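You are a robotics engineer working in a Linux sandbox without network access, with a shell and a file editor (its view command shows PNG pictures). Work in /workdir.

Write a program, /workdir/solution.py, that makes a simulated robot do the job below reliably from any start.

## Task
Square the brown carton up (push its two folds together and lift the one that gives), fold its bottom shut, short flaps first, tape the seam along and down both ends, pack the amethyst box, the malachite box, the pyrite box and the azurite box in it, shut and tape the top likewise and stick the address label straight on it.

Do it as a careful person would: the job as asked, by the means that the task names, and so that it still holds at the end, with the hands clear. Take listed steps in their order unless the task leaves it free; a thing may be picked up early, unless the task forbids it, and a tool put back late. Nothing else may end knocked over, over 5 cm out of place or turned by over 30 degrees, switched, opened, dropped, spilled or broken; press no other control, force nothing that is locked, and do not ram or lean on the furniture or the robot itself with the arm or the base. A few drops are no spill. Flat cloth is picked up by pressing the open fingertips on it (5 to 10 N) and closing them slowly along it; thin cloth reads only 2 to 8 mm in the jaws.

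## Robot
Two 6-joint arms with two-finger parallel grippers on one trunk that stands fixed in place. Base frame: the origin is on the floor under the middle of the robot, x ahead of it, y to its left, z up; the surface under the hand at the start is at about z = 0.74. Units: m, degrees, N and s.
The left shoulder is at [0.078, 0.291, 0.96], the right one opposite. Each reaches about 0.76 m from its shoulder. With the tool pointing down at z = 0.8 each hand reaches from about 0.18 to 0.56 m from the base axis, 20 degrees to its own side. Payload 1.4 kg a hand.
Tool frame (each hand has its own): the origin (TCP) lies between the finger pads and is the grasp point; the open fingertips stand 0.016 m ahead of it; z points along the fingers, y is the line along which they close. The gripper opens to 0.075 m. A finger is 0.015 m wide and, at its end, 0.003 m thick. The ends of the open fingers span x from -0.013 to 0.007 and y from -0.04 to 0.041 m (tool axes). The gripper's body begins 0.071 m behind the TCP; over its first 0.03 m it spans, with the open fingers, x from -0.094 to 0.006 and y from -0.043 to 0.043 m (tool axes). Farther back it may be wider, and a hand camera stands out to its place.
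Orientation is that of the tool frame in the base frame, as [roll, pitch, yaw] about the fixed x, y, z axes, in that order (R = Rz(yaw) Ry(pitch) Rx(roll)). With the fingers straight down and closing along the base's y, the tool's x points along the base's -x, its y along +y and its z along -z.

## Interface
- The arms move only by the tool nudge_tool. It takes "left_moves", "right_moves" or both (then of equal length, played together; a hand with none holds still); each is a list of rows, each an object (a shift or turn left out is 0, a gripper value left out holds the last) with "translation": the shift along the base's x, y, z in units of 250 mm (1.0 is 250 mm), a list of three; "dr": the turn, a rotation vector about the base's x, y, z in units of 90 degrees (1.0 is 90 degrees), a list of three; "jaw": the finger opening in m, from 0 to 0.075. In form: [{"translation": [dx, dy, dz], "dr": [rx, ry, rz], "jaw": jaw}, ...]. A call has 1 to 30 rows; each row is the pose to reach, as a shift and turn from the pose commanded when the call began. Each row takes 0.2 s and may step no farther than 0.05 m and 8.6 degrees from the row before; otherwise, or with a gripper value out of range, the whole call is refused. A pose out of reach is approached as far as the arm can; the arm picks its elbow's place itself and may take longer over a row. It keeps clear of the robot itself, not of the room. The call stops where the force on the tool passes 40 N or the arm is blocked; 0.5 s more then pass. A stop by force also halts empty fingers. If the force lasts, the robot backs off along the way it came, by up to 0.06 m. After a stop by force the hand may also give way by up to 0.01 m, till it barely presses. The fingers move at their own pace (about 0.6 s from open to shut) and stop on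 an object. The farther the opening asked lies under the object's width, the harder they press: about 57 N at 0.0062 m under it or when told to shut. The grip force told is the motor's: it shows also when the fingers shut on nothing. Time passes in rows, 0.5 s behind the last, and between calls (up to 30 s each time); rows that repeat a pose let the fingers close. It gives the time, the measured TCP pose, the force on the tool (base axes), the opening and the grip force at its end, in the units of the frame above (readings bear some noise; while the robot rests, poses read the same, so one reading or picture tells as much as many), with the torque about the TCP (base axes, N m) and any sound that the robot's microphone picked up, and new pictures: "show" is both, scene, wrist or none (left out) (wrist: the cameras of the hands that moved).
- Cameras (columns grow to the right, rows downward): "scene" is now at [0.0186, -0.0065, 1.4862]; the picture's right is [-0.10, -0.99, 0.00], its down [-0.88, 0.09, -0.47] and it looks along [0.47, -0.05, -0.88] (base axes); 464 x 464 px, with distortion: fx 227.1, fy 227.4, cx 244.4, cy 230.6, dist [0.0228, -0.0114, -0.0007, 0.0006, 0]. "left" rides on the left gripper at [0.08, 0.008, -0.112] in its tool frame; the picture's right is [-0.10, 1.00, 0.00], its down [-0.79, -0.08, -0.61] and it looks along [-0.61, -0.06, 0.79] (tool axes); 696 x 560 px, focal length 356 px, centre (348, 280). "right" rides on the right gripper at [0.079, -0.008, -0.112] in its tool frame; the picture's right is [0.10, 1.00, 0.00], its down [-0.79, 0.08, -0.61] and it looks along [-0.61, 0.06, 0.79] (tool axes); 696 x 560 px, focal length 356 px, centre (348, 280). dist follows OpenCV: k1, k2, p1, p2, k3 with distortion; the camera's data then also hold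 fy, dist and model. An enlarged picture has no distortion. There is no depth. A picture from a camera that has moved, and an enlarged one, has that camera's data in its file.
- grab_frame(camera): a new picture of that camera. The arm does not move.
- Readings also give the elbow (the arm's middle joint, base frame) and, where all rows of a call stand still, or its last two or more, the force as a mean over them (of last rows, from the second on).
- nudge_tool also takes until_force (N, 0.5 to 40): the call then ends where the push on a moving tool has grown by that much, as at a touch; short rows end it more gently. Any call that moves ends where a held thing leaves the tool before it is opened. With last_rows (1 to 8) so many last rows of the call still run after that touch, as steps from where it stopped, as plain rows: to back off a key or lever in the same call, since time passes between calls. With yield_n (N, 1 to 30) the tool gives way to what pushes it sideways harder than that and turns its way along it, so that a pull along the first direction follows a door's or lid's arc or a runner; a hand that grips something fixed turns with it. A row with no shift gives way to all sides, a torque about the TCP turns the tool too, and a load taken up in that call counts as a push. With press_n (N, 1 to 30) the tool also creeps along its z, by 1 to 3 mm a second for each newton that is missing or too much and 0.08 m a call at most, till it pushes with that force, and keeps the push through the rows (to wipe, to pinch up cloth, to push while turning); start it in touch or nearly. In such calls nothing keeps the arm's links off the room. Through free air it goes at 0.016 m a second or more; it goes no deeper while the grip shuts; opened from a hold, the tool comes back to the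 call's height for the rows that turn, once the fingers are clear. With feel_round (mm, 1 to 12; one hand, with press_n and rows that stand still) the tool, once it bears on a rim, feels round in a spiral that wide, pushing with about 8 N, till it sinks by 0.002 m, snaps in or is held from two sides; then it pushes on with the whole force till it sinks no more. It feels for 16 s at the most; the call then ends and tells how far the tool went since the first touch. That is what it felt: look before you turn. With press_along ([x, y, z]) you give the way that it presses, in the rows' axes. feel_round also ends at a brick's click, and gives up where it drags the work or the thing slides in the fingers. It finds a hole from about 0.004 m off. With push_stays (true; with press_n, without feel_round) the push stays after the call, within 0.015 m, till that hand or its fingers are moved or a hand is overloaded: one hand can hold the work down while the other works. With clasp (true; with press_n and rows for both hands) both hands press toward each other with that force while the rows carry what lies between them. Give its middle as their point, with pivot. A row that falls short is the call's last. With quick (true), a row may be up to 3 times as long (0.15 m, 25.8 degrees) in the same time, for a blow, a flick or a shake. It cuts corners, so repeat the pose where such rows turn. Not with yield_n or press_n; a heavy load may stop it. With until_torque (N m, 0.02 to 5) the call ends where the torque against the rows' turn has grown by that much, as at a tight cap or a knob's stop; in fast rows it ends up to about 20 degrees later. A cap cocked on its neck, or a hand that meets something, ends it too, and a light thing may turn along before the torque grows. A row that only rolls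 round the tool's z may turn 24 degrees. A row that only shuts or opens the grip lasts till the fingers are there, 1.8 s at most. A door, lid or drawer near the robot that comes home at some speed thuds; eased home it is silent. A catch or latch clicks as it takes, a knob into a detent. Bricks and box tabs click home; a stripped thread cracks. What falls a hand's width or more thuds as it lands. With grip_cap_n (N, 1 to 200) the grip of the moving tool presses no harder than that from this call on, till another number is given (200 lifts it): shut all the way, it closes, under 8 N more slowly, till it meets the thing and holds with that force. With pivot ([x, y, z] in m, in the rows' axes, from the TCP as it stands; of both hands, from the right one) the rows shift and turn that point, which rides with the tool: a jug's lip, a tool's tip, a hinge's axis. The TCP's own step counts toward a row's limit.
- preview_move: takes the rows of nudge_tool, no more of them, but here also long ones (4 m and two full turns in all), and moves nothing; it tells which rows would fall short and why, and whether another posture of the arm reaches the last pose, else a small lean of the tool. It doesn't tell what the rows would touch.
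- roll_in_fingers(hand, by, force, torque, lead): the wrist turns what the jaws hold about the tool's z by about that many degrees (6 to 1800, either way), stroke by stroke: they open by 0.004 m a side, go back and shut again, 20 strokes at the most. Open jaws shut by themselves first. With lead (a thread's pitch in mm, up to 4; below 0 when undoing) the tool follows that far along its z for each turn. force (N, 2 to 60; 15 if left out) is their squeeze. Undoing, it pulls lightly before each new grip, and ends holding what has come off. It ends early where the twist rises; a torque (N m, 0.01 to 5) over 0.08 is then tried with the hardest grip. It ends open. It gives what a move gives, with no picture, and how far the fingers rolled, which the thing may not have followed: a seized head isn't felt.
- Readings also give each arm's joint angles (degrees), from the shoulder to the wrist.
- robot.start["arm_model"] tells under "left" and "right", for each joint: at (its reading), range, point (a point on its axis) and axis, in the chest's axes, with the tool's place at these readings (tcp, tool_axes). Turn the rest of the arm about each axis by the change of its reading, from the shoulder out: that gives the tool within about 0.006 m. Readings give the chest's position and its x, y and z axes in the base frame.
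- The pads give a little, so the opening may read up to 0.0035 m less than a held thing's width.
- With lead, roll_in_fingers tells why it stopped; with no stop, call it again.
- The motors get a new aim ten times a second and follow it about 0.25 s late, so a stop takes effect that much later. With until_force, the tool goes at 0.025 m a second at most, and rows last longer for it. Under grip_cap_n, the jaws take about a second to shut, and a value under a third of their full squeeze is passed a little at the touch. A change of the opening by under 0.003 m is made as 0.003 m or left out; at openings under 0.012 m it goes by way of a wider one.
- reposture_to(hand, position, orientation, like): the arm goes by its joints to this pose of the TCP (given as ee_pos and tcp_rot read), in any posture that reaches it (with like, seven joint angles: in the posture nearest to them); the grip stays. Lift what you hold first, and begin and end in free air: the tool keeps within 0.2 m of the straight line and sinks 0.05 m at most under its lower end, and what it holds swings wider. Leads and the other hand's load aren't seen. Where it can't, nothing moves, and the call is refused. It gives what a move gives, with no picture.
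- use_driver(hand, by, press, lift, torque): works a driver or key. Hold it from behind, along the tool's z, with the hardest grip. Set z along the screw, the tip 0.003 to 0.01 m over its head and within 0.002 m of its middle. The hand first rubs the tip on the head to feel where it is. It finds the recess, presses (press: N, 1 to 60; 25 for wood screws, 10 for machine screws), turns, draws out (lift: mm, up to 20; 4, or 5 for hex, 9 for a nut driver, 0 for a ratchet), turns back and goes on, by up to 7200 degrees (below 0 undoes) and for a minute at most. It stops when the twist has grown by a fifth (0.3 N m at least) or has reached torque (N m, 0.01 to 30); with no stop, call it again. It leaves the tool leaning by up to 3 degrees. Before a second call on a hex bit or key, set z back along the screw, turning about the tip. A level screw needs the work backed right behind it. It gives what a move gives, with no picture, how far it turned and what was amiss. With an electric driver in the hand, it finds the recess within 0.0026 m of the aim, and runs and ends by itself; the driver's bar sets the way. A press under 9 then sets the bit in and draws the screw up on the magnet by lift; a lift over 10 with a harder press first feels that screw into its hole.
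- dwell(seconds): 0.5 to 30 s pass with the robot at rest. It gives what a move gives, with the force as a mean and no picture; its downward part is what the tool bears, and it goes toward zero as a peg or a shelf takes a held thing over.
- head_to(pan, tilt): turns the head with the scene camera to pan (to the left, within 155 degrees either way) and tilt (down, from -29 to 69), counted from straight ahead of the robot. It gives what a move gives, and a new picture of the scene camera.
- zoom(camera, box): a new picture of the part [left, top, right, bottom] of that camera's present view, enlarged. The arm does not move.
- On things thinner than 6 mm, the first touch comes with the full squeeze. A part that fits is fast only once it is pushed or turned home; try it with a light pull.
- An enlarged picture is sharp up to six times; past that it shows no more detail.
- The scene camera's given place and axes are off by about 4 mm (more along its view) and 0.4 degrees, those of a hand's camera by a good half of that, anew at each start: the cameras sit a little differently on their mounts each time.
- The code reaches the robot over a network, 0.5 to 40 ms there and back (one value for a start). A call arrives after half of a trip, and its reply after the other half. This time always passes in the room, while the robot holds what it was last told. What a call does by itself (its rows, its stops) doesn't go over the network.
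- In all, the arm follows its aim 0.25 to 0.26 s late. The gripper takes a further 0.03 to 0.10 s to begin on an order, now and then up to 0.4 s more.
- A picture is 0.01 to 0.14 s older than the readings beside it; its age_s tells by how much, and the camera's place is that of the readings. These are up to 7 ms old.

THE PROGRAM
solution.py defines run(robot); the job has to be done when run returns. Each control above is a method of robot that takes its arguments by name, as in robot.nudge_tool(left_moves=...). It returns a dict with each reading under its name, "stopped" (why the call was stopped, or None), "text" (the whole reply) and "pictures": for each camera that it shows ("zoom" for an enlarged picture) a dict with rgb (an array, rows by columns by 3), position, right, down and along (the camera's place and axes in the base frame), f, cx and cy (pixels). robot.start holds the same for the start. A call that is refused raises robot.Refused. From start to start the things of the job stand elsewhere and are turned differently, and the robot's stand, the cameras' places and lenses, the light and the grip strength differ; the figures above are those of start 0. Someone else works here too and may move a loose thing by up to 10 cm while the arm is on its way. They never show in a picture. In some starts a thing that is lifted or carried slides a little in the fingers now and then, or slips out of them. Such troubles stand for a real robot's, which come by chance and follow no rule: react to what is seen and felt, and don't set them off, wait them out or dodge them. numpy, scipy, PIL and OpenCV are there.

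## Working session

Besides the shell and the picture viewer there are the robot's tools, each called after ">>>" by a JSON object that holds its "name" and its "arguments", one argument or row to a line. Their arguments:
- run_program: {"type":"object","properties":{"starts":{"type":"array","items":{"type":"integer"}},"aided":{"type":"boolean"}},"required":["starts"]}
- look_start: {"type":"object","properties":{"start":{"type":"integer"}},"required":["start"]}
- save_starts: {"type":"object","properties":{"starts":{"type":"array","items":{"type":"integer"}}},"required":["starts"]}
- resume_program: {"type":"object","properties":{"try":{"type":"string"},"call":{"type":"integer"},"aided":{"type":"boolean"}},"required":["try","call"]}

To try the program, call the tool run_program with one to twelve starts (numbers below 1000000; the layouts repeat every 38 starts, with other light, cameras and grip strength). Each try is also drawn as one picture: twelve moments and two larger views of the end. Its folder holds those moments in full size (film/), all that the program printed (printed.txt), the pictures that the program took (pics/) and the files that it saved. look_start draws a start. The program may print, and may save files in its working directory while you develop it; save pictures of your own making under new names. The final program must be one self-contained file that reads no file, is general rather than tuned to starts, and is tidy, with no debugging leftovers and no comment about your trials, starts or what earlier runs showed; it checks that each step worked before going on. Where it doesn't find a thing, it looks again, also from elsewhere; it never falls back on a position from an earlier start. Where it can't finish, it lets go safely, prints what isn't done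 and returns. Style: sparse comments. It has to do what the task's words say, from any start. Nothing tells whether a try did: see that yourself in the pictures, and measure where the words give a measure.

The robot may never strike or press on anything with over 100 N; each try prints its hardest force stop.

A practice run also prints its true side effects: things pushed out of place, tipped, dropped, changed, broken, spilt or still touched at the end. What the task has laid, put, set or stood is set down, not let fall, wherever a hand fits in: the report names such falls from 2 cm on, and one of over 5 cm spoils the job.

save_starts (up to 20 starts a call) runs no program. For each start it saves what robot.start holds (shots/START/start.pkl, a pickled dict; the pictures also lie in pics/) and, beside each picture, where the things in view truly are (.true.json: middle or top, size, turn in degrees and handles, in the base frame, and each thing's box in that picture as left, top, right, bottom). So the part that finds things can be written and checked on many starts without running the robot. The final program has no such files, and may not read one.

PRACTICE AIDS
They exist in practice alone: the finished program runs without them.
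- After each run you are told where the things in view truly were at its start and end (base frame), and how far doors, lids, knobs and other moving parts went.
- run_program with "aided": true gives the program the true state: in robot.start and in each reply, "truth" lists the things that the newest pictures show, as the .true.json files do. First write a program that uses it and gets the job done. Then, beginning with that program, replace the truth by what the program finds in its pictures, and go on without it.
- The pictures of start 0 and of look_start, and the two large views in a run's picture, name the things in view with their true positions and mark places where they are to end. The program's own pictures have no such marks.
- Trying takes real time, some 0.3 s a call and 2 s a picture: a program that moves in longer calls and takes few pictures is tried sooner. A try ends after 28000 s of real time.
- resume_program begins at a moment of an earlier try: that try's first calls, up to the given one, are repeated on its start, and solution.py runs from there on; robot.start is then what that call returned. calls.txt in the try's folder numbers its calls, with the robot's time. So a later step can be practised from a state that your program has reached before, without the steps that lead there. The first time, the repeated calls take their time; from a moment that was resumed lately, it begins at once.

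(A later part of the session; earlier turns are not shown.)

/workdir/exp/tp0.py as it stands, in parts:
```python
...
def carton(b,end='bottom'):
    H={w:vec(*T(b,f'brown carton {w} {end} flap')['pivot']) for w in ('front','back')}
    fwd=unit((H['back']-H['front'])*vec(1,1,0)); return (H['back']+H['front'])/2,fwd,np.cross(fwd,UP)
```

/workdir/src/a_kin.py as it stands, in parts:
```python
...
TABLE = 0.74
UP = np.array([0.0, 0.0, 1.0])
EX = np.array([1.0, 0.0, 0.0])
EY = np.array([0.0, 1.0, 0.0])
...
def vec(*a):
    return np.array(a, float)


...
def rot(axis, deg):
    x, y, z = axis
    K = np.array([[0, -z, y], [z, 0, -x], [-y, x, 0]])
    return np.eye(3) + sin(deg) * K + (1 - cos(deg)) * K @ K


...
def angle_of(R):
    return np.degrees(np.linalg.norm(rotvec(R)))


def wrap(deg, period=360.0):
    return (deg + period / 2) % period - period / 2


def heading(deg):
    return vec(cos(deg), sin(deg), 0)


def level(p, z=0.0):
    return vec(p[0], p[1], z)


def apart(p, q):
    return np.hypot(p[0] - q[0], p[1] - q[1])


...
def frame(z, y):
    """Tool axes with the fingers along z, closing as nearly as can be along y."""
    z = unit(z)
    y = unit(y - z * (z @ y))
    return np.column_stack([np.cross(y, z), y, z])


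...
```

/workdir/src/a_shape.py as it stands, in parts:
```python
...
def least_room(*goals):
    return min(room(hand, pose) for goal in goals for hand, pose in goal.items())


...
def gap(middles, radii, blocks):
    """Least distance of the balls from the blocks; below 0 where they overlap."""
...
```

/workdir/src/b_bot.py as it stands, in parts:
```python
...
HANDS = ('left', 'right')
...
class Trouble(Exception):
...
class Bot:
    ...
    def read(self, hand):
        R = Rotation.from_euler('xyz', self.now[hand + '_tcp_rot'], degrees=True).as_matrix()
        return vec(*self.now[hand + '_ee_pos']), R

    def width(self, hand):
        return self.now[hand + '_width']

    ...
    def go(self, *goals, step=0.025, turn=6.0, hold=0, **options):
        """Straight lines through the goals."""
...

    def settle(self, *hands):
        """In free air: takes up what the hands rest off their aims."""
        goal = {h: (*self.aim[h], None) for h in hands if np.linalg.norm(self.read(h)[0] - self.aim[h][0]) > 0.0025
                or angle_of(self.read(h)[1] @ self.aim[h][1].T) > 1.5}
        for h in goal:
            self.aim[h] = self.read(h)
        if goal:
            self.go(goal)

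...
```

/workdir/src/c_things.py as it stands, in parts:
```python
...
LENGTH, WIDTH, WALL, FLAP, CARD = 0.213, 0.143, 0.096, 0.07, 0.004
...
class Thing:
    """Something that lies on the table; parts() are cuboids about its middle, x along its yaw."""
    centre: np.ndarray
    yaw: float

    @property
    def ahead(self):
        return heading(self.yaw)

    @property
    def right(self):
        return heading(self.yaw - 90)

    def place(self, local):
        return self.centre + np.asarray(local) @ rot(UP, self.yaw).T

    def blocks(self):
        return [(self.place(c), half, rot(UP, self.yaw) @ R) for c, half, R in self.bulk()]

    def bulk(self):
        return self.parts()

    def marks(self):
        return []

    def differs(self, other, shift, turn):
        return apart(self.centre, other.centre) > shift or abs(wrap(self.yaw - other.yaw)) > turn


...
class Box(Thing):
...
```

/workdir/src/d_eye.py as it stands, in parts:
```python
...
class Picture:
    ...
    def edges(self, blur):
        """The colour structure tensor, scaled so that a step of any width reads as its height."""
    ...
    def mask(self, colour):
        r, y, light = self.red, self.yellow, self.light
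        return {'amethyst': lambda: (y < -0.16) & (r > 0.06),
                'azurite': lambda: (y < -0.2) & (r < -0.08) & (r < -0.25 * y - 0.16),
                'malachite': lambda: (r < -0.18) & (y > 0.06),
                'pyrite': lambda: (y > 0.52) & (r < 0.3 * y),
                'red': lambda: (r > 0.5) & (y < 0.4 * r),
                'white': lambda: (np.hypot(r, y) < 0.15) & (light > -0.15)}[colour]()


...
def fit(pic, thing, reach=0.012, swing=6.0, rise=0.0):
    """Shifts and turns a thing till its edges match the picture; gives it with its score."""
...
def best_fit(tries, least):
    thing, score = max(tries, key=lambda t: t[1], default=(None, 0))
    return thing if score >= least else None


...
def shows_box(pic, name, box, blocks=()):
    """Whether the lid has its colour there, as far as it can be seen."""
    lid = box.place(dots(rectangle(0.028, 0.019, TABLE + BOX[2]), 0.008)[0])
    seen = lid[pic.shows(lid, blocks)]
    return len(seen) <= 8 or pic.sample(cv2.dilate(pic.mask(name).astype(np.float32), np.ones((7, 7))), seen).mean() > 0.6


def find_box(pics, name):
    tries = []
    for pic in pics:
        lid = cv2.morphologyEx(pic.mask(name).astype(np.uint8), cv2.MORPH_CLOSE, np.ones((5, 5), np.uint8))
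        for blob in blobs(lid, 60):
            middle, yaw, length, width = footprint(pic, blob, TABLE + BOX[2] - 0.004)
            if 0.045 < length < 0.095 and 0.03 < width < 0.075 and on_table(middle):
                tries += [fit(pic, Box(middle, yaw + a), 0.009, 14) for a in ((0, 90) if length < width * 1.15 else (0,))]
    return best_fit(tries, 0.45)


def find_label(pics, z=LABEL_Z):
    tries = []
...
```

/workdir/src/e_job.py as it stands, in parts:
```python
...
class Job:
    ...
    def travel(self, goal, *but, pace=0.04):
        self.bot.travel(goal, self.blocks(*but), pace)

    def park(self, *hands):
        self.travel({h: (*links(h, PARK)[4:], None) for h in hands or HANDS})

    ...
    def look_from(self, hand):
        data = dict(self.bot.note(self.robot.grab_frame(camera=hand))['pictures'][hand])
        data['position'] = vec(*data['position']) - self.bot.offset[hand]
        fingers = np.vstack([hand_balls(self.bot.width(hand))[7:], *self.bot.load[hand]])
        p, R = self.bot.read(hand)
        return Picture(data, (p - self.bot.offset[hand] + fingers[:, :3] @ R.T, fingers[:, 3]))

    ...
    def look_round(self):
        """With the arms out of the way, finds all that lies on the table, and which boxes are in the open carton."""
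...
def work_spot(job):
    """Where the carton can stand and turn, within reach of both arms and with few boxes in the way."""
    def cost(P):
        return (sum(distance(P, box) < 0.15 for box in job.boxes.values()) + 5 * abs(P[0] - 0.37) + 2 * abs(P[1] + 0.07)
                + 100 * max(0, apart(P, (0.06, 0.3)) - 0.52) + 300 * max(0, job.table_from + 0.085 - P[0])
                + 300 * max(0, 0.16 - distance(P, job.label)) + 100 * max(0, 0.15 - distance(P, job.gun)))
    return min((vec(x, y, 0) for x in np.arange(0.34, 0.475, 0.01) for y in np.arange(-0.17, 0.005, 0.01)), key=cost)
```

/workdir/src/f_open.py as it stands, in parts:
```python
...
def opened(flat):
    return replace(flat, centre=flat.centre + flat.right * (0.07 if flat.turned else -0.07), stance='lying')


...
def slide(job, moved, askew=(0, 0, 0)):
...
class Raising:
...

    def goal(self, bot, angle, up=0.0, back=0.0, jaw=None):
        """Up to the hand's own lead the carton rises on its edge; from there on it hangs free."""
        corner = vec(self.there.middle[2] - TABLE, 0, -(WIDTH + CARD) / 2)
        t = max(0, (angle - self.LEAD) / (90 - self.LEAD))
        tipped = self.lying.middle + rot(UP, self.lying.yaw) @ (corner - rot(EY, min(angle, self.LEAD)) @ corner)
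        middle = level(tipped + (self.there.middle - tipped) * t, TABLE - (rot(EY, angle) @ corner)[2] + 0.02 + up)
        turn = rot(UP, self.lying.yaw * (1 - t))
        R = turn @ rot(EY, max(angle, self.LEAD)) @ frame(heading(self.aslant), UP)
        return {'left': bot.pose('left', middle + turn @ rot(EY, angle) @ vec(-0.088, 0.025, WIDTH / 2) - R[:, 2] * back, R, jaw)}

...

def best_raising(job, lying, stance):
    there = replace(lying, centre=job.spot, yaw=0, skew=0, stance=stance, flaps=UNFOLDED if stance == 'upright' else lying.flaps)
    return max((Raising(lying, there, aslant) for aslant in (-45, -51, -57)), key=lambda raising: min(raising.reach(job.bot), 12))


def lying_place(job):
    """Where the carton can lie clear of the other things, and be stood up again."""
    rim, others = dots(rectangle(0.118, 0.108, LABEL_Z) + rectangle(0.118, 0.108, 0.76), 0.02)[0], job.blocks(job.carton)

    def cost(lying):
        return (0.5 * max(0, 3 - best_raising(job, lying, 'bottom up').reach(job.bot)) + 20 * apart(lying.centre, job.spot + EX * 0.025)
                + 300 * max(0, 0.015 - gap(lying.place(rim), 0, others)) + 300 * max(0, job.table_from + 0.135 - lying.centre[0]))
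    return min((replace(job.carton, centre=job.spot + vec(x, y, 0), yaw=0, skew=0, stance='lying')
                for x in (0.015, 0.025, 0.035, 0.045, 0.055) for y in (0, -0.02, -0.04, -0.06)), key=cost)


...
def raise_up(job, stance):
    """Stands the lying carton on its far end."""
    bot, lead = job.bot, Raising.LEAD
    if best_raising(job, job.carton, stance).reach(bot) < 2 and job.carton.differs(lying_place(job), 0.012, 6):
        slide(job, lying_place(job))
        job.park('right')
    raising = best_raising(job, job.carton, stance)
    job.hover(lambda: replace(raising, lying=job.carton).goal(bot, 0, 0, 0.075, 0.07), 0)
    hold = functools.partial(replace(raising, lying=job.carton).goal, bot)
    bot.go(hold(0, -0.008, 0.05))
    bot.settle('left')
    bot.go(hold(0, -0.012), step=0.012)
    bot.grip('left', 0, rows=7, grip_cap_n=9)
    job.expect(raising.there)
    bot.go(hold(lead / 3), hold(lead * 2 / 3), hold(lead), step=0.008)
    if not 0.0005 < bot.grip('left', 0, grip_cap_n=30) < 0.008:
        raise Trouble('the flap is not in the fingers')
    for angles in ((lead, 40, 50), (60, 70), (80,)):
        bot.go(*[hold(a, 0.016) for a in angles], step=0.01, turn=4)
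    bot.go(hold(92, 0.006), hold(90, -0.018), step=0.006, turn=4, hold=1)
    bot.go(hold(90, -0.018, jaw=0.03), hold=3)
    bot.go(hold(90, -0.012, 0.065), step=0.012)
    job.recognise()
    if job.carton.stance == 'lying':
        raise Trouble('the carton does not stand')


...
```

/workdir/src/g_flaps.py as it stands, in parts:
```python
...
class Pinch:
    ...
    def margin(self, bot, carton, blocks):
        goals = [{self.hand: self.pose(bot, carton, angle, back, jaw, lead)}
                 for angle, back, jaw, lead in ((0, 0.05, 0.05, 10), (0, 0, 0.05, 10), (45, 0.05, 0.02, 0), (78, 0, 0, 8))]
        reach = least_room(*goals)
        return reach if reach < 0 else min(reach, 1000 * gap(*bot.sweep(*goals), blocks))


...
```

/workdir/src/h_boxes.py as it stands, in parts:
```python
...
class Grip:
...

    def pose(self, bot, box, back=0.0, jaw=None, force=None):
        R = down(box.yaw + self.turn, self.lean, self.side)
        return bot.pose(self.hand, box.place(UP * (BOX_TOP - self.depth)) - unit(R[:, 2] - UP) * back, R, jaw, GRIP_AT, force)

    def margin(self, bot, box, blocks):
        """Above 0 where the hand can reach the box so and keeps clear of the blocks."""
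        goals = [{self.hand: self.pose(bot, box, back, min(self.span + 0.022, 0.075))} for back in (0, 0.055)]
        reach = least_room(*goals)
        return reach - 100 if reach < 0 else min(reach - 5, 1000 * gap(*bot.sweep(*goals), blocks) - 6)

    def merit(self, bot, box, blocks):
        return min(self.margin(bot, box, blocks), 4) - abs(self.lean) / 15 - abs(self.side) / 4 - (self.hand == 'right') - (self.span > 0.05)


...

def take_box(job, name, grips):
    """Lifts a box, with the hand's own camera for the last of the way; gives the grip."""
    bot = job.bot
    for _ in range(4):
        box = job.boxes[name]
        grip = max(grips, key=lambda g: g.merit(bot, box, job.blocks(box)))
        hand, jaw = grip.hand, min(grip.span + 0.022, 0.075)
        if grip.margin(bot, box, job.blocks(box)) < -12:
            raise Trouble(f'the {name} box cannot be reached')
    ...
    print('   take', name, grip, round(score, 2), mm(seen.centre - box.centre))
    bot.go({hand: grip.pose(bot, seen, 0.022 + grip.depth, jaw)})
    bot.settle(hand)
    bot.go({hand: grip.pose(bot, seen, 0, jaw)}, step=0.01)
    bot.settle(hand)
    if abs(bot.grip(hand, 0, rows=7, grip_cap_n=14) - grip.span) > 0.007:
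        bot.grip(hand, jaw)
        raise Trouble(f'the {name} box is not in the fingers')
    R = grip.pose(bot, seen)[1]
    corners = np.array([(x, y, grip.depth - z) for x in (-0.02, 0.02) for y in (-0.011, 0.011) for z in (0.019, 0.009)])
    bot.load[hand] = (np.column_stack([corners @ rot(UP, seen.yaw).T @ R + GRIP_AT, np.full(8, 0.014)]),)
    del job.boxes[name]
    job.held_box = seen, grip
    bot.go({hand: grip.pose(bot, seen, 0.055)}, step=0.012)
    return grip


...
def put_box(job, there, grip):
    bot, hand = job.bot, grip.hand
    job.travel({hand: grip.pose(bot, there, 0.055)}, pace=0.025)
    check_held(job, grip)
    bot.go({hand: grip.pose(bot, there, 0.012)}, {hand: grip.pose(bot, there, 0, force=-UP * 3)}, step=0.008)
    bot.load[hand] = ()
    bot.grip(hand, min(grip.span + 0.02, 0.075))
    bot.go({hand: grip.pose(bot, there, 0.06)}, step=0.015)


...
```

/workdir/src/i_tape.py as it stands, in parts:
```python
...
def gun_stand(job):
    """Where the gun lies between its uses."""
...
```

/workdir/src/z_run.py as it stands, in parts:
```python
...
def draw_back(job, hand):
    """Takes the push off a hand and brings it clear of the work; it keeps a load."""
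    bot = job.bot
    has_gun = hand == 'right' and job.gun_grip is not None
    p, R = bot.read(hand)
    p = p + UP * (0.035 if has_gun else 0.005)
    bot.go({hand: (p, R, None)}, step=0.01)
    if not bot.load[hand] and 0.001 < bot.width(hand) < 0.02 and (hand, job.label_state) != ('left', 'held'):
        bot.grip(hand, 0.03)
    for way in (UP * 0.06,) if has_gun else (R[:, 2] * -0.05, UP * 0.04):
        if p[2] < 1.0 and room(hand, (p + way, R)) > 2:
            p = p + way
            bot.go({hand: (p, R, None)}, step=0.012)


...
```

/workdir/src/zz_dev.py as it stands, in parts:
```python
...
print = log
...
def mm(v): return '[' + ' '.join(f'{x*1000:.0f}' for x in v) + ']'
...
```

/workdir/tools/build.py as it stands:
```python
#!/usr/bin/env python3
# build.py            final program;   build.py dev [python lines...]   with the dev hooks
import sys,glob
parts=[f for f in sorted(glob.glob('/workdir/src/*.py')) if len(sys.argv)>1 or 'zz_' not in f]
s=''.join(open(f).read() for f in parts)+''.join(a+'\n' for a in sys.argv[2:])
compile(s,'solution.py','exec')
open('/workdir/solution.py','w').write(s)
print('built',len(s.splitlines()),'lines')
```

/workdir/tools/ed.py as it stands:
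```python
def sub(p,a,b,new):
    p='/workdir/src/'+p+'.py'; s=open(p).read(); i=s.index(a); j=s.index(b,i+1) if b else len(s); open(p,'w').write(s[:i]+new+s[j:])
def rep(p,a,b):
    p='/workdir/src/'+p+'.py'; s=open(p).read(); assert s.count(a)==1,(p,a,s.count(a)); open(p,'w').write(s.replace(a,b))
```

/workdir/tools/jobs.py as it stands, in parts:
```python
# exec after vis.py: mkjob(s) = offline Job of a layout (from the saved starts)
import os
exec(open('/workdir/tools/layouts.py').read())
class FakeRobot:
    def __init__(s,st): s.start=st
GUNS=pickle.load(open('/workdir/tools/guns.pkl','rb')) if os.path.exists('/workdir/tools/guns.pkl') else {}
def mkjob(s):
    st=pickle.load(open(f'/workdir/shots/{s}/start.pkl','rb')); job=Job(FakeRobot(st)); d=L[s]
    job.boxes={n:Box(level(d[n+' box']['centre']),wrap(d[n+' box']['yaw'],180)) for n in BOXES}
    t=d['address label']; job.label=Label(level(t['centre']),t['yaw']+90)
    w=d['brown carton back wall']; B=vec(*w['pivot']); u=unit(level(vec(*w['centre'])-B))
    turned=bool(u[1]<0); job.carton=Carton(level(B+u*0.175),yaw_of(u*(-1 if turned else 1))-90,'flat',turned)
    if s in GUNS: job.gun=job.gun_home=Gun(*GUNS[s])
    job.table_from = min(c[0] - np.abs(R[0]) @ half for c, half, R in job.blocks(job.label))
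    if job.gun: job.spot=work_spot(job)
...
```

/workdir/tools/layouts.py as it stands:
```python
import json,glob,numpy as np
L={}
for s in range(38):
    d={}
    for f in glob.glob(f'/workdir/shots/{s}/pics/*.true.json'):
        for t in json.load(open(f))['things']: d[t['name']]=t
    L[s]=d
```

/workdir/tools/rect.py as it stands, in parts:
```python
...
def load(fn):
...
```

```bash
cd /workdir && cat > /tmp/e.py <<'E'
exec(open('/workdir/tools/ed.py').read())
sub('b_bot','    def settle(self, *hands):','        for h in goal:\n            self.aim[h] = self.read(h)','''    def lag(self, hand):
        return self.read(hand)[0] - self.aim[hand][0]

    def settle(self, *hands):
        """Takes up what the hands rest off their aims, unless it is more than free air explains."""
        goal = {h: (*self.aim[h], None) for h in hands if np.linalg.norm(self.lag(h) + UP * 0.007) < 0.02
                and (np.linalg.norm(self.lag(h)) > 0.0025 or angle_of(self.read(h)[1] @ self.aim[h][1].T) > 1.5)}
''')
rep('d_eye',"(y > 0.52) & (r < 0.3 * y),","(y > 0.52) & (r > -0.1) & (r < 0.3 * y),")
rep('d_eye',"    return best_fit(tries, 0.45)\n\n\ndef find_label","    return best_fit([(box, score * (1 if shows_box(pic, name, box) else 0.75)) for pic, (box, score) in tries], 0.45)\n\n\ndef find_label")
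rep('d_eye',"tries += [fit(pic, Box(middle, yaw + a), 0.009, 14) for a in","tries += [(pic, fit(pic, Box(middle, yaw + a), 0.009, 14)) for a in")
sub('h_boxes','def take_box(job, name, grips):','    R = grip.pose(bot, seen)[1]','''def come_over_box(job, name, grips):
    """Brings open fingers over a box; gives the grip, and the box as that hand's camera sees it."""
    bot = job.bot
    for _ in range(4):
        box = job.boxes[name]
        grip = max(grips, key=lambda g: g.merit(bot, box, job.blocks(box)))
        if grip.margin(bot, box, job.blocks(box)) < -12:
            raise Trouble(f'the {name} box cannot be reached')
        job.park(*(h for h in HANDS if h != grip.hand))
        job.travel({grip.hand: grip.pose(bot, box, 0.049 + grip.depth, grip.jaw)})
        bot.settle(grip.hand)
        pic = job.look_from(grip.hand)
        seen, score = fit(pic, box, 0.022, 12, 0.012)
        if score > 0.55 and shows_box(pic, name, seen):
            return grip, seen
        found = find_box([pic], name)
        if found is None or not box.differs(found, 0.01, 8):
            job.look_round()
            found = job.boxes.get(name)
        if found is None:
            raise Trouble(f'the {name} box is gone from the table')
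        job.boxes[name] = replace(found, yaw=box.yaw + wrap(found.yaw - box.yaw, 180))
    raise Trouble(f'the {name} box does not stay put')


def take_box(job, name, grips):
    """Lifts a box; gives the grip."""
    bot = job.bot
    grip, seen = come_over_box(job, name, grips)
    hand = grip.hand
    for _ in range(3):
        bot.go({hand: grip.pose(bot, seen, 0.022 + grip.depth)})
        bot.settle(hand)
        closer, score = fit(job.look_from(hand), seen, 0.013, 5, 0.008)
        print('   take', name, grip, mm(seen.centre - job.boxes[name].centre), round(score, 2), mm(closer.centre - seen.centre))
        seen = closer if score > 0.5 else seen
        bot.go({hand: grip.pose(bot, seen, 0.017 + grip.depth)}, {hand: grip.pose(bot, seen)}, step=0.01)
        bot.settle(hand)
        if bot.lag(hand)[2] < 0.008:
            break
    else:
        raise Trouble(f'the fingers do not get round the {name} box')
    if abs(bot.grip(hand, 0, rows=7, grip_cap_n=14) - grip.span) > 0.007:
        raise Trouble(f'the {name} box is not in the fingers')
''')
rep('h_boxes','''    def pose(self, bot, box, back=0.0, jaw=None, force=None):''','''    @property
    def jaw(self):
        return min(self.span + 0.024, 0.075)

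    def pose(self, bot, box, back=0.0, jaw=None, force=None):''')
rep('h_boxes',"self.pose(bot, box, back, min(self.span + 0.022, 0.075))","self.pose(bot, box, back, self.jaw)")
rep('h_boxes',"bot.grip(hand, min(grip.span + 0.02, 0.075))","bot.grip(hand, grip.jaw)")
rep('z_run',"""    if not bot.load[hand] and 0.001 < bot.width(hand) < 0.02 and (hand, job.label_state) != ('left', 'held'):
        bot.grip(hand, 0.03)""","""    if not bot.load[hand] and 0.001 < bot.width(hand) < 0.066 and (hand, job.label_state) != ('left', 'held'):
        bot.grip(hand, np.clip(bot.width(hand) + 0.012, 0.03, 0.075))""")
sub('f_open','    def goal(self, bot, angle, up=0.0, back=0.0, jaw=None):\n        """Up to','def best_raising','''    def stage(self, angle, up):
        """The carton's middle and turn. Up to the hand's own lead it rises on its edge; from there on it hangs free."""
        corner = vec(self.there.middle[2] - TABLE, 0, -(WIDTH + CARD) / 2)
        t = max(0, (angle - self.LEAD) / (90 - self.LEAD))
        tipped = self.lying.middle + rot(UP, self.lying.yaw) @ (corner - rot(EY, min(angle, self.LEAD)) @ corner)
        middle = level(tipped + (self.there.middle - tipped) * t, TABLE - (rot(EY, angle) @ corner)[2] + 0.02 + up)
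        return middle, rot(UP, self.lying.yaw * (1 - t))

    def goal(self, bot, angle, up=0.0, back=0.0, jaw=None):
        middle, turn = self.stage(angle, up)
        R = turn @ rot(EY, max(angle, self.LEAD)) @ frame(heading(self.aslant), UP)
        return {'left': bot.pose('left', middle + turn @ rot(EY, angle) @ vec(-0.088, 0.025, WIDTH / 2) - R[:, 2] * back, R, jaw)}

    def reach(self, bot):
        return least_room(self.goal(bot, 0, 0, 0.075, 0.07), self.goal(bot, 0, -0.012, 0, 0.07), self.goal(bot, 92, 0.016))

    def clearance(self, blocks):
        """How far the far end keeps from the blocks on its way; hanging, it trails the hand."""
        rim = np.array([(self.there.middle[2] - TABLE, y, z) for y in np.linspace(-0.108, 0.108, 9) for z in np.linspace(-0.073, 0.073, 7)])
        stages = [(angle, *self.stage(angle, -0.005)) for angle in (0, 25, 45, 60, 75, 90)]
        return gap(np.vstack([middle + rim @ (turn @ rot(EY, angle)).T + EX * 0.025 * (angle > 45) for angle, middle, turn in stages]), 0, blocks)


''')
sub('f_open','    def cost(lying):','    return min((replace(job.carton, centre=job.spot + vec(x, y, 0), yaw=0, skew=0, stance=\'lying\')','''    def cost(lying):
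        raising = best_raising(job, lying, 'bottom up')
        return (0.5 * max(0, 3 - raising.reach(job.bot)) + 20 * apart(lying.centre, job.spot + EX * 0.025)
                + 300 * max(0, 0.015 - min(gap(lying.place(rim), 0, others), raising.clearance(others) + 0.005))
                + 300 * max(0, job.table_from + 0.135 - lying.centre[0]))
''')
rep('f_open',"""    if best_raising(job, job.carton, stance).reach(bot) < 2 and job.carton.differs(lying_place(job), 0.012, 6):
        slide(job, lying_place(job))
        job.park('right')
    raising = best_raising(job, job.carton, stance)
""","""    raising = best_raising(job, job.carton, stance)
    if (raising.reach(bot) < 2 or raising.clearance(job.blocks(job.carton)) < 0.005) and job.carton.differs(lying_place(job), 0.012, 6):
        slide(job, lying_place(job))
        job.park('right')
        raising = best_raising(job, job.carton, stance)
""")
E
python3 /tmp/e.py && cat > /tmp/v.py <<'E'
import sys; sys.argv=sys.argv[:1]
exec(open('/workdir/tools/vis.py').read()); exec(open('/workdir/tools/jobs.py').read())
E_=pickle.load(open('/workdir/tools/edges.pkl','rb'))
for s in range(38):
    job=mkjob(s); job.table_from=E_[s] if not isinstance(E_[s],(tuple,list)) else E_[s][0]
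    if job.gun is None: print(s,'nogun'); continue
    job.spot=work_spot(job); job.boxes={}; job.carton=opened(job.carton); job.gun=gun_stand(job)
    p=lying_place(job); r=best_raising(job,p,'bottom up')
    print(s,job.spot[:2].round(2),(p.centre-job.spot)[:2].round(3),round(r.reach(job.bot)),round(1000*r.clearance(job.label.blocks())),end=' | ' if s%3<2 else '\n')
E
python3 /tmp/v.py
```

```text
0 [ 0.34 -0.14] [ 0.035 -0.06 ] 15 6 | 1 [ 0.37 -0.08] [0.025 0.   ] 11 83 | 2 [ 0.44 -0.05] [0.045 0.   ] 12 115
3 [ 0.37 -0.11] [0.025 0.   ] 15 11 | 4 [ 0.37 -0.07] [0.025 0.   ] 9 122 | 5 [ 0.37 -0.11] [0.025 0.   ] 15 34
6 [ 0.37 -0.11] [0.025 0.   ] 15 21 | 7 [ 0.35 -0.13] [0.035 0.   ] 15 43 | 8 [ 0.39 -0.07] [0.045 0.   ] 12 54
9 [ 0.34 -0.13] [ 0.015 -0.04 ] 4 10 | 10 [ 0.39 -0.07] [0.045 0.   ] 12 116 | 11 [ 0.35 -0.13] [0.025 0.   ] 15 32
12 [ 0.37 -0.11] [0.025 0.   ] 15 44 | 13 [ 0.37 -0.1 ] [ 0.025 -0.04 ] 15 11 | 14 [ 0.39 -0.08] [0.045 0.   ] 14 44
15 [ 0.35 -0.12] [0.035 0.   ] 15 22 | 16 [ 0.37 -0.09] [0.025 0.   ] 13 58 | 17 [ 0.37 -0.07] [0.025 0.   ] 9 123
18 [ 0.37 -0.07] [0.025 0.   ] 9 22 | 19 [ 0.37 -0.11] [0.025 0.   ] 15 42 | 20 [ 0.37 -0.1 ] [0.025 0.   ] 15 52
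21 [ 0.39 -0.12] [0.045 0.   ] 18 60 | 22 [ 0.39 -0.07] [0.045 0.   ] 12 54 | 23 [ 0.37 -0.07] [0.025 0.   ] 9 60
24 [ 0.37 -0.11] [ 0.025 -0.02 ] 15 13 | 25 [ 0.37 -0.07] [0.025 0.   ] 9 72 | 26 [ 0.37 -0.07] [0.025 0.   ] 9 67
27 [ 0.37 -0.07] [0.025 0.   ] 9 72 | 28 [ 0.37 -0.07] [0.025 0.   ] 9 153 | 29 [ 0.35 -0.13] [ 0.035 -0.06 ] 15 10
30 [ 0.35 -0.11] [0.025 0.   ] 15 65 | 31 [ 0.37 -0.07] [0.025 0.   ] 9 70 | 32 [ 0.39 -0.07] [0.045 0.   ] 12 22
33 [ 0.39 -0.07] [0.045 0.   ] 12 72 | 34 [ 0.44 -0.07] [0.045 0.   ] 15 -6 | 35 [ 0.37 -0.07] [0.025 0.   ] 9 154
36 [ 0.37 -0.07] [0.025 0.   ] 9 70 | 37 [ 0.37 -0.07] [0.025 0.   ] 9 126 | 
```

```bash
cd /workdir && python3 tools/dry.py 30 6 2>&1 | tail -8; python3 tools/build.py dev && python3 -c "import ast;ast.parse(open('solution.py').read())"
```

```text
   moves gun first Gun(centre=array([ 0.38, -0.53,  0.  ]), yaw=42)
30 gun [ 350 -520  -10] edge 0.2 spot [ 0.36 -0.11] 33s
6 gun [ 350 -520   20] edge 0.2 spot [ 0.37 -0.11] 34s
built 2360 lines
```

>>> {"name": "run_program", "arguments": {
  "starts": [3,5,6,9,11,13,15,16,17,19,29,30],
  "aided": true
}}

```text
start 3: the program ran to its end; ended at 1222 s after 660 calls; force stops 0; side effects: none; picture: runs/096_start3/film.png
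truly, at the start (base frame, m): brown carton middle [0.435, -0.104, 0.742], turned -101.0 degrees; amethyst box middle [0.411, 0.28, 0.757], turned -79.0 degrees; brown carton inside top [0.394, -0.096, 0.813], turned -101.0 degrees; malachite box middle [0.339, 0.076, 0.757], turned 13.0 degrees; pyrite box middle [0.433, 0.075, 0.757], turned -85.0 degrees; azurite box middle [0.511, 0.119, 0.757], turned -2.0 degrees; address label middle [0.611, 0.027, 0.815], turned -90.0 degrees; brown carton left bottom flap middle [0.364, -0.055, 0.748], turned to 0.0 degrees (shut 90.0, open 0.0); brown carton front bottom flap middle [0.353, -0.088, 0.742], turned to 0.0 degrees (shut 90.0, open 0.0); brown carton back bottom flap middle [0.326, -0.226, 0.751], turned to 0.0 degrees (shut 90.0, open 0.0); brown carton left wall middle [0.442, -0.07, 0.748], turned to 2.0 degrees (shut 90.0, open 0.0); brown carton back wall middle [0.409, -0.242, 0.751], turned to 178.0 degrees (shut 90.0, open 0.0); brown carton left top flap middle [0.521, -0.085, 0.748], turned to 0.0 degrees (shut 90.0, open 0.0); brown carton front top flap middle [0.518, -0.12, 0.742], turned to 0.0 degrees (shut 90.0, open 0.0); brown carton back top flap middle [0.491, -0.258, 0.751], turned to 0.0 degrees (shut 90.0, open 0.0); label feeder middle [0.637, 0.027, 0.777], turned -90.0 degrees
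truly, at the end (base frame, m): brown carton middle [0.409, -0.102, 0.79], turned -72.0 degrees; address label middle [0.361, -0.111, 0.84], turned -161.0 degrees; brown carton right wall middle [0.373, -0.227, 0.79], turned to 88.7 degrees (shut 90.0, open 0.0); brown carton right top flap middle [0.362, -0.194, 0.826], turned to 103.0 degrees (shut 90.0, open 0.0); brown carton back wall middle [0.273, -0.148, 0.79], turned to 91.3 degrees (shut 90.0, open 0.0); brown carton back top flap middle [0.307, -0.138, 0.837], turned to 91.0 degrees (shut 90.0, open 0.0); red tape gun middle [0.524, -0.53, 0.769], turned 24.0 degrees
truly, parts that move: brown carton left bottom flap turns from 90 (shut) to 0 (open) degrees: 0 at the start, 0 to 166.2 on the way, 89.7 at the end; brown carton front bottom flap turns from 90 (shut) to 0 (open) degrees: 0 at the start, -1.2 to 90.9 on the way, 90 at the end; brown carton back bottom flap turns from 90 (shut) to 0 (open) degrees: 0 at the start, -8.3 to 91 on the way, 90 at the end; brown carton left wall turns from 90 (shut) to 0 (open) degrees: 2 at the start, 2 to 135 on the way, 88.7 at the end; brown carton back wall turns from 90 (shut) to 0 (open) degrees: 178 at the start, 45 to 178 on the way, 91.3 at the end; brown carton left top flap turns from 90 (shut) to 0 (open) degrees: 0 at the start, 0 to 165.2 on the way, 102.6 at the end; brown carton front top flap turns from 90 (shut) to 0 (open) degrees: 0 at the start, -0.3 to 91 on the way, 90.9 at the end; brown carton back top flap turns from 90 (shut) to 0 (open) degrees: 0 at the start, -2.5 to 91.3 on the way, 91 at the end

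start 5: the program ran to its end; ended at 1097 s after 626 calls; force stops 0; side effects: none; picture: runs/096_start5/film.png
truly, at the start (base frame, m): brown carton middle [0.43, -0.167, 0.742], turned -114.0 degrees; amethyst box middle [0.354, 0.035, 0.757], turned -78.0 degrees; brown carton inside top [0.392, -0.149, 0.813], turned -114.0 degrees; malachite box middle [0.306, 0.141, 0.757], turned 119.0 degrees; pyrite box middle [0.466, 0.047, 0.757], turned -21.0 degrees; azurite box middle [0.398, 0.19, 0.757], turned 116.0 degrees; address label middle [0.577, 0.094, 0.815], turned -77.0 degrees; brown carton left bottom flap middle [0.372, -0.102, 0.748], turned to 0.0 degrees (shut 90.0, open 0.0); brown carton front bottom flap middle [0.354, -0.132, 0.742], turned to 0.0 degrees (shut 90.0, open 0.0); brown carton left wall middle [0.445, -0.135, 0.748], turned to 2.0 degrees (shut 90.0, open 0.0); brown carton back bottom flap middle [0.296, -0.26, 0.751], turned to 0.0 degrees (shut 90.0, open 0.0); brown carton back wall middle [0.373, -0.294, 0.751], turned to 178.0 degrees (shut 90.0, open 0.0); brown carton left top flap middle [0.518, -0.168, 0.748], turned to 0.0 degrees (shut 90.0, open 0.0); brown carton front top flap middle [0.507, -0.201, 0.742], turned to 0.0 degrees (shut 90.0, open 0.0); brown carton back top flap middle [0.449, -0.329, 0.751], turned to 0.0 degrees (shut 90.0, open 0.0); label feeder middle [0.602, 0.099, 0.777], turned -77.0 degrees
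truly, at the end (base frame, m): brown carton middle [0.299, -0.098, 0.79], turned 84.0 degrees; malachite box middle [0.407, -0.131, 0.763], turned -3.0 degrees; address label middle [0.577, 0.094, 0.815], turned -77.0 degrees; brown carton left wall middle [0.361, -0.211, 0.79], turned to 89.3 degrees (shut 90.0, open 0.0); brown carton left top flap middle [0.364, -0.176, 0.829], turned to 99.0 degrees (shut 90.0, open 0.0); brown carton front top flap middle [0.324, -0.1, 0.864], turned to 42.9 degrees (shut 90.0, open 0.0)
truly, parts that move: brown carton left bottom flap turns from 90 (shut) to 0 (open) degrees: 0 at the start, 0 to 166.7 on the way, 89.8 at the end; brown carton front bottom flap turns from 90 (shut) to 0 (open) degrees: 0 at the start, -0.4 to 90.6 on the way, 90.1 at the end; brown carton left wall turns from 90 (shut) to 0 (open) degrees: 2 at the start, 2 to 135 on the way, 89.3 at the end; brown carton back bottom flap turns from 90 (shut) to 0 (open) degrees: 0 at the start, -10 to 90.6 on the way, 90.1 at the end; brown carton back wall turns from 90 (shut) to 0 (open) degrees: 178 at the start, 45 to 178 on the way, 90.7 at the end; brown carton left top flap turns from 90 (shut) to 0 (open) degrees: 0 at the start, 0 to 162.9 on the way, 99 at the end; brown carton front top flap turns from 90 (shut) to 0 (open) degrees: 0 at the start, -0.2 to 76.4 on the way, 42.9 at the end; brown carton back top flap turns from 90 (shut) to 0 (open) degrees: 0 at the start, -8.6 to 79.9 on the way, 46.3 at the end

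start 6: the program ran to its end; ended at 769 s after 446 calls; force stops 0; side effects: none; picture: runs/096_start6/film.png
truly, at the start (base frame, m): brown carton middle [0.313, -0.12, 0.742], turned -81.0 degrees; amethyst box middle [0.19, 0.047, 0.757], turned -79.0 degrees; brown carton inside top [0.272, -0.126, 0.813], turned -81.0 degrees; malachite box middle [0.204, 0.197, 0.757], turned 155.0 degrees; pyrite box middle [0.31, 0.086, 0.757], turned 56.0 degrees; azurite box middle [0.32, 0.24, 0.757], turned 73.0 degrees; address label middle [0.469, 0.095, 0.815], turned -102.0 degrees; brown carton left wall middle [0.308, -0.085, 0.748], turned to 2.0 degrees (shut 90.0, open 0.0); brown carton left bottom flap middle [0.229, -0.097, 0.748], turned to 0.0 degrees (shut 90.0, open 0.0); brown carton front bottom flap middle [0.23, -0.132, 0.742], turned to 0.0 degrees (shut 90.0, open 0.0); brown carton left top flap middle [0.387, -0.073, 0.748], turned to 0.0 degrees (shut 90.0, open 0.0); brown carton front top flap middle [0.396, -0.107, 0.742], turned to 0.0 degrees (shut 90.0, open 0.0); brown carton back wall middle [0.334, -0.258, 0.751], turned to 178.0 degrees (shut 90.0, open 0.0); brown carton back bottom flap middle [0.251, -0.27, 0.751], turned to 0.0 degrees (shut 90.0, open 0.0); label feeder middle [0.494, 0.089, 0.777], turned -102.0 degrees; brown carton back top flap middle [0.417, -0.246, 0.751], turned to 0.0 degrees (shut 90.0, open 0.0)
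truly, at the end (base frame, m): brown carton middle [0.441, -0.104, 0.859], turned 87.0 degrees; amethyst box middle [0.419, 0.229, 0.757], turned -3.0 degrees; brown carton inside top [0.369, -0.101, 0.901], turned 87.0 degrees; malachite box middle [0.204, 0.197, 0.757], turned 155.0 degrees; pyrite box middle [0.31, 0.086, 0.757], turned 56.0 degrees; azurite box middle [0.32, 0.24, 0.757], turned 73.0 degrees; address label middle [0.469, 0.095, 0.815], turned -102.0 degrees; red tape gun middle [0.258, -0.444, 0.767], turned 72.0 degrees; brown carton left wall middle [0.364, -0.211, 0.859], turned to 92.5 degrees (shut 90.0, open 0.0); brown carton left bottom flap middle [0.364, -0.176, 0.896], turned to 101.3 degrees (shut 90.0, open 0.0); brown carton left top flap middle [0.364, -0.211, 0.779], turned to 0.0 degrees (shut 90.0, open 0.0); brown carton back wall middle [0.297, -0.103, 0.859], turned to 87.5 degrees (shut 90.0, open 0.0); brown carton back bottom flap middle [0.333, -0.105, 0.907], turned to 90.6 degrees (shut 90.0, open 0.0); brown carton back top flap middle [0.297, -0.103, 0.775], turned to 0.1 degrees (shut 90.0, open 0.0)
truly, parts that move: brown carton left wall turns from 90 (shut) to 0 (open) degrees: 2 at the start, 2 to 135 on the way, 92.5 at the end; brown carton left bottom flap turns from 90 (shut) to 0 (open) degrees: 0 at the start, 0 to 167.5 on the way, 101.3 at the end; brown carton front bottom flap turns from 90 (shut) to 0 (open) degrees: 0 at the start, 0 to 90.7 on the way, 90.6 at the end; brown carton left top flap turns from 90 (shut) to 0 (open) degrees: 0 at the start, 0 to 0 on the way, 0 at the end; brown carton front top flap turns from 90 (shut) to 0 (open) degrees: 0 at the start, -0.5 to 1.2 on the way,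 0.2 at the end; brown carton back wall turns from 90 (shut) to 0 (open) degrees: 178 at the start, 45 to 178 on the way, 87.5 at the end; brown carton back bottom flap turns from 90 (shut) to 0 (open) degrees: 0 at the start, -13.5 to 90.6 on the way, 90.6 at the end; brown carton back top flap turns from 90 (shut) to 0 (open) degrees: 0 at the start, 0 to 2.6 on the way, 0.1 at the end

start 9: the program ran to its end; ended at 1464 s after 839 calls; force stops 0; side effects: swap label is still touched; picture: runs/096_start9/film.png
truly, at the start (base frame, m): brown carton middle [0.4, -0.234, 0.742], turned -93.0 degrees; amethyst box middle [0.285, 0.055, 0.757], turned 49.0 degrees; brown carton inside top [0.358, -0.232, 0.813], turned -93.0 degrees; malachite box middle [0.301, 0.181, 0.757], turned -31.0 degrees; pyrite box middle [0.397, 0.066, 0.757], turned 170.0 degrees; azurite box middle [0.424, 0.197, 0.757], turned 70.0 degrees; address label middle [0.524, 0.017, 0.815], turned -78.0 degrees; brown carton left bottom flap middle [0.322, -0.194, 0.748], turned to 0.0 degrees (shut 90.0, open 0.0); brown carton front bottom flap middle [0.316, -0.229, 0.742], turned to 0.0 degrees (shut 90.0, open 0.0); brown carton left wall middle [0.402, -0.199, 0.748], turned to 2.0 degrees (shut 90.0, open 0.0); label feeder middle [0.549, 0.023, 0.777], turned -78.0 degrees; brown carton left top flap middle [0.482, -0.203, 0.748], turned to 0.0 degrees (shut 90.0, open 0.0); brown carton back bottom flap middle [0.309, -0.369, 0.751], turned to 0.0 degrees (shut 90.0, open 0.0); brown carton front top flap middle [0.484, -0.238, 0.742], turned to 0.0 degrees (shut 90.0, open 0.0); brown carton back wall middle [0.393, -0.373, 0.751], turned to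 178.0 degrees (shut 90.0, open 0.0); brown carton back top flap middle [0.476, -0.378, 0.751], turned to 0.0 degrees (shut 90.0, open 0.0)
truly, at the end (base frame, m): brown carton middle [0.478, -0.202, 0.79], turned -72.0 degrees; address label middle [0.166, 0.454, 0.889], turned 29.0 degrees; brown carton back wall middle [0.342, -0.246, 0.79], turned to 90.1 degrees (shut 90.0, open 0.0); brown carton back top flap middle [0.376, -0.235, 0.837], turned to 90.9 degrees (shut 90.0, open 0.0); red tape gun middle [0.444, -0.507, 0.769], turned 45.0 degrees; brown carton right top flap middle [0.432, -0.292, 0.829], turned to 97.9 degrees (shut 90.0, open 0.0); brown carton right wall middle [0.443, -0.326, 0.79], turned to 89.9 degrees (shut 90.0, open 0.0); brown carton back bottom flap middle [0.376, -0.235, 0.742], turned to 90.0 degrees (shut 90.0, open 0.0); brown carton front top flap middle [0.444, -0.213, 0.837], turned to 90.9 degrees (shut 90.0, open 0.0); brown carton left top flap middle [0.388, -0.156, 0.828], turned to 100.1 degrees (shut 90.0, open 0.0)
truly, parts that move: brown carton left bottom flap turns from 90 (shut) to 0 (open) degrees: 0 at the start, 0 to 166.7 on the way, 89.7 at the end; brown carton front bottom flap turns from 90 (shut) to 0 (open) degrees: 0 at the start, 0 to 91.2 on the way, 90 at the end; brown carton left wall turns from 90 (shut) to 0 (open) degrees: 2 at the start, 2 to 135 on the way, 89.9 at the end; brown carton left top flap turns from 90 (shut) to 0 (open) degrees: 0 at the start, 0 to 164.9 on the way, 100.1 at the end; brown carton back bottom flap turns from 90 (shut) to 0 (open) degrees: 0 at the start, -8.3 to 91.2 on the way, 90 at the end; brown carton front top flap turns from 90 (shut) to 0 (open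) degrees: 0 at the start, -0.3 to 91 on the way, 90.9 at the end; brown carton back wall turns from 90 (shut) to 0 (open) degrees: 178 at the start, 45 to 178 on the way, 90.1 at the end; brown carton back top flap turns from 90 (shut) to 0 (open) degrees: 0 at the start, -11.5 to 91 on the way, 90.9 at the end

start 11: the program ran to its end; ended at 963 s after 586 calls; force stops 0; side effects: none; picture: runs/096_start11/film.png
truly, at the start (base frame, m): brown carton middle [0.38, -0.185, 0.742], turned -90.0 degrees; amethyst box middle [0.249, 0.028, 0.757], turned -111.0 degrees; brown carton inside top [0.337, -0.185, 0.813], turned -90.0 degrees; malachite box middle [0.266, 0.142, 0.757], turned 55.0 degrees; pyrite box middle [0.377, 0.022, 0.757], turned -93.0 degrees; azurite box middle [0.407, 0.113, 0.757], turned -47.0 degrees; address label middle [0.51, 0.07, 0.815], turned -90.0 degrees; brown carton left wall middle [0.38, -0.15, 0.748], turned to 2.0 degrees (shut 90.0, open 0.0); brown carton front bottom flap middle [0.296, -0.185, 0.742], turned to 0.0 degrees (shut 90.0, open 0.0); brown carton back wall middle [0.38, -0.325, 0.751], turned to 178.0 degrees (shut 90.0, open 0.0); brown carton left bottom flap middle [0.3, -0.15, 0.748], turned to 0.0 degrees (shut 90.0, open 0.0); brown carton front top flap middle [0.463, -0.185, 0.742], turned to 0.0 degrees (shut 90.0, open 0.0); brown carton left top flap middle [0.459, -0.15, 0.748], turned to 0.0 degrees (shut 90.0, open 0.0); brown carton back bottom flap middle [0.296, -0.325, 0.751], turned to 0.0 degrees (shut 90.0, open 0.0); brown carton back top flap middle [0.463, -0.325, 0.751], turned to 0.0 degrees (shut 90.0, open 0.0); label feeder middle [0.536, 0.07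, 0.777], turned -90.0 degrees
truly, at the end (base frame, m): brown carton middle [0.318, -0.147, 0.79], turned 119.0 degrees; amethyst box middle [0.359, -0.153, 0.767], turned 28.0 degrees; brown carton inside top [0.38, -0.112, 0.748], turned 119.0 degrees; malachite box middle [0.341, -0.103, 0.769], turned 28.0 degrees; pyrite box middle [0.425, -0.113, 0.766], turned -151.0 degrees; azurite box middle [0.397, 0.117, 0.757], turned -46.0 degrees; address label middle [0.51, 0.07, 0.815], turned -90.0 degrees; red tape gun middle [0.414, -0.527, 0.769], turned 42.0 degrees; brown carton front top flap middle [0.318, -0.147, 0.874], turned to 0.9 degrees (shut 90.0, open 0.0); brown carton left top flap middle [0.433, -0.205, 0.87], turned to 1.2 degrees (shut 90.0, open 0.0); brown carton left wall middle [0.433, -0.206, 0.79], turned to 90.8 degrees (shut 90.0, open 0.0)
truly, parts that move: brown carton left wall turns from 90 (shut) to 0 (open) degrees: 2 at the start, 2 to 135 on the way, 90.8 at the end; brown carton front bottom flap turns from 90 (shut) to 0 (open) degrees: 0 at the start, 0 to 90.9 on the way, 90.7 at the end; brown carton back wall turns from 90 (shut) to 0 (open) degrees: 178 at the start, 45 to 178 on the way, 89.2 at the end; brown carton left bottom flap turns from 90 (shut) to 0 (open) degrees: 0 at the start, 0 to 166.8 on the way, 94.2 at the end; brown carton front top flap turns from 90 (shut) to 0 (open) degrees: 0 at the start, -0.4 to 2.5 on the way, 0.9 at the end; brown carton left top flap turns from 90 (shut) to 0 (open) degrees: 0 at the start, 0 to 6.2 on the way, 1.2 at the end; brown carton back bottom flap turns from 90 (shut) to 0 (open) degrees: 0 at the start, -8.5 to 90.9 on the way, 90.7 at the end; brown carton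 back top flap turns from 90 (shut) to 0 (open) degrees: 0 at the start, -8.2 to 2.5 on the way, -0.6 at the end

start 13: the program ran to its end; ended at 1448 s after 820 calls; force stops 0; side effects: swap label feed tipped; picture: runs/096_start13/film.png
truly, at the start (base frame, m): brown carton middle [0.37, -0.182, 0.742], turned -112.0 degrees; amethyst box middle [0.265, 0.085, 0.757], turned -100.0 degrees; brown carton inside top [0.331, -0.167, 0.813], turned -112.0 degrees; malachite box middle [0.274, 0.223, 0.757], turned -19.0 degrees; pyrite box middle [0.416, 0.174, 0.757], turned -50.0 degrees; azurite box middle [0.35, 0.032, 0.757], turned 13.0 degrees; address label middle [0.53, 0.072, 0.815], turned -85.0 degrees; brown carton left bottom flap middle [0.309, -0.12, 0.748], turned to 0.0 degrees (shut 90.0, open 0.0); brown carton front bottom flap middle [0.293, -0.151, 0.742], turned to 0.0 degrees (shut 90.0, open 0.0); brown carton left wall middle [0.383, -0.15, 0.748], turned to 2.0 degrees (shut 90.0, open 0.0); brown carton left top flap middle [0.458, -0.179, 0.748], turned to 0.0 degrees (shut 90.0, open 0.0); brown carton front top flap middle [0.448, -0.213, 0.742], turned to 0.0 degrees (shut 90.0, open 0.0); label feeder middle [0.556, 0.074, 0.777], turned -85.0 degrees; brown carton back bottom flap middle [0.241, -0.281, 0.751], turned to 0.0 degrees (shut 90.0, open 0.0); brown carton back wall middle [0.318, -0.312, 0.751], turned to 178.0 degrees (shut 90.0, open 0.0); brown carton back top flap middle [0.396, -0.343, 0.751], turned to 0.0 degrees (shut 90.0, open 0.0)
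truly, at the end (base frame, m): brown carton middle [0.44, -0.205, 0.79], turned -77.0 degrees; address label middle [0.385, -0.093, 0.8], turned 28.0 degrees; brown carton back wall middle [0.302, -0.242, 0.79], turned to 91.9 degrees (shut 90.0, open 0.0); brown carton right top flap middle [0.386, -0.294, 0.828], turned to 100.6 degrees (shut 90.0, open 0.0); brown carton right wall middle [0.395, -0.328, 0.79], turned to 88.1 degrees (shut 90.0, open 0.0); brown carton back top flap middle [0.336, -0.234, 0.838], turned to 90.7 degrees (shut 90.0, open 0.0); red tape gun middle [0.457, -0.502, 0.769], turned 43.0 degrees; brown carton front top flap middle [0.406, -0.213, 0.838], turned to 90.8 degrees (shut 90.0, open 0.0); brown carton left top flap middle [0.356, -0.153, 0.827], turned to 102.1 degrees (shut 90.0, open 0.0)
truly, parts that move: brown carton left bottom flap turns from 90 (shut) to 0 (open) degrees: 0 at the start, 0 to 165.1 on the way, 89.7 at the end; brown carton front bottom flap turns from 90 (shut) to 0 (open) degrees: 0 at the start, 0 to 90.7 on the way, 90 at the end; brown carton left wall turns from 90 (shut) to 0 (open) degrees: 2 at the start, 2 to 135 on the way, 88.1 at the end; brown carton left top flap turns from 90 (shut) to 0 (open) degrees: 0 at the start, 0 to 163.4 on the way, 102.1 at the end; brown carton front top flap turns from 90 (shut) to 0 (open) degrees: 0 at the start, -0.6 to 90.9 on the way, 90.8 at the end; brown carton back bottom flap turns from 90 (shut) to 0 (open) degrees: 0 at the start, -6.2 to 90.7 on the way, 90 at the end; brown carton back wall turns from 90 (shut) to 0 (open) degrees: 178 at the start, 45 to 178 on the way, 91.9 at the end; brown carton back top flap turns from 90 (shut) to 0 (open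) degrees: 0 at the start, -8.7 to 90.9 on the way, 90.7 at the end

start 15: the program ran to its end; ended at 279 s after 179 calls; force stops 0; side effects: none; picture: runs/096_start15/film.png
truly, at the start (base frame, m): brown carton middle [0.442, -0.148, 0.742], turned -100.0 degrees; amethyst box middle [0.335, 0.022, 0.757], turned -85.0 degrees; brown carton inside top [0.4, -0.14, 0.813], turned -100.0 degrees; malachite box middle [0.368, 0.12, 0.757], turned -17.0 degrees; pyrite box middle [0.48, 0.015, 0.757], turned -81.0 degrees; azurite box middle [0.4, 0.223, 0.757], turned -121.0 degrees; address label middle [0.56, 0.07, 0.815], turned -90.0 degrees; brown carton left bottom flap middle [0.369, -0.099, 0.748], turned to 0.0 degrees (shut 90.0, open 0.0); brown carton front bottom flap middle [0.359, -0.133, 0.742], turned to 0.0 degrees (shut 90.0, open 0.0); brown carton left wall middle [0.448, -0.113, 0.748], turned to 2.0 degrees (shut 90.0, open 0.0); brown carton back bottom flap middle [0.334, -0.27, 0.751], turned to 0.0 degrees (shut 90.0, open 0.0); brown carton back wall middle [0.416, -0.286, 0.751], turned to 178.0 degrees (shut 90.0, open 0.0); brown carton left top flap middle [0.527, -0.128, 0.748], turned to 0.0 degrees (shut 90.0, open 0.0); brown carton front top flap middle [0.524, -0.163, 0.742], turned to 0.0 degrees (shut 90.0, open 0.0); brown carton back top flap middle [0.499, -0.301, 0.751], turned to 0.0 degrees (shut 90.0, open 0.0); label feeder middle [0.586, 0.07, 0.777], turned -90.0 degrees
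truly, at the end (base frame, m): brown carton middle [0.442, -0.148, 0.742], turned -100.0 degrees; amethyst box middle [0.325, 0.299, 0.757], turned 1.0 degrees; brown carton inside top [0.4, -0.14, 0.813], turned -100.0 degrees; malachite box middle [0.368, 0.12, 0.757], turned -17.0 degrees; pyrite box middle [0.48, 0.015, 0.757], turned -81.0 degrees; azurite box middle [0.4, 0.223, 0.757], turned -121.0 degrees; address label middle [0.56, 0.07, 0.815], turned -90.0 degrees; brown carton right bottom flap middle [0.331, -0.306, 0.744], turned to -0.0 degrees (shut 90.0, open 0.0); brown carton back bottom flap middle [0.334, -0.27, 0.751], turned to 0.0 degrees (shut 90.0, open 0.0); brown carton right wall middle [0.41, -0.32, 0.744], turned to 2.0 degrees (shut 90.0, open 0.0); brown carton back wall middle [0.416, -0.286, 0.751], turned to 178.0 degrees (shut 90.0, open 0.0); red tape gun middle [0.464, -0.556, 0.769], turned 10.0 degrees; brown carton right top flap middle [0.488, -0.335, 0.744], turned to -0.0 degrees (shut 90.0, open 0.0); brown carton back top flap middle [0.499, -0.301, 0.751], turned to 0.0 degrees (shut 90.0, open 0.0)
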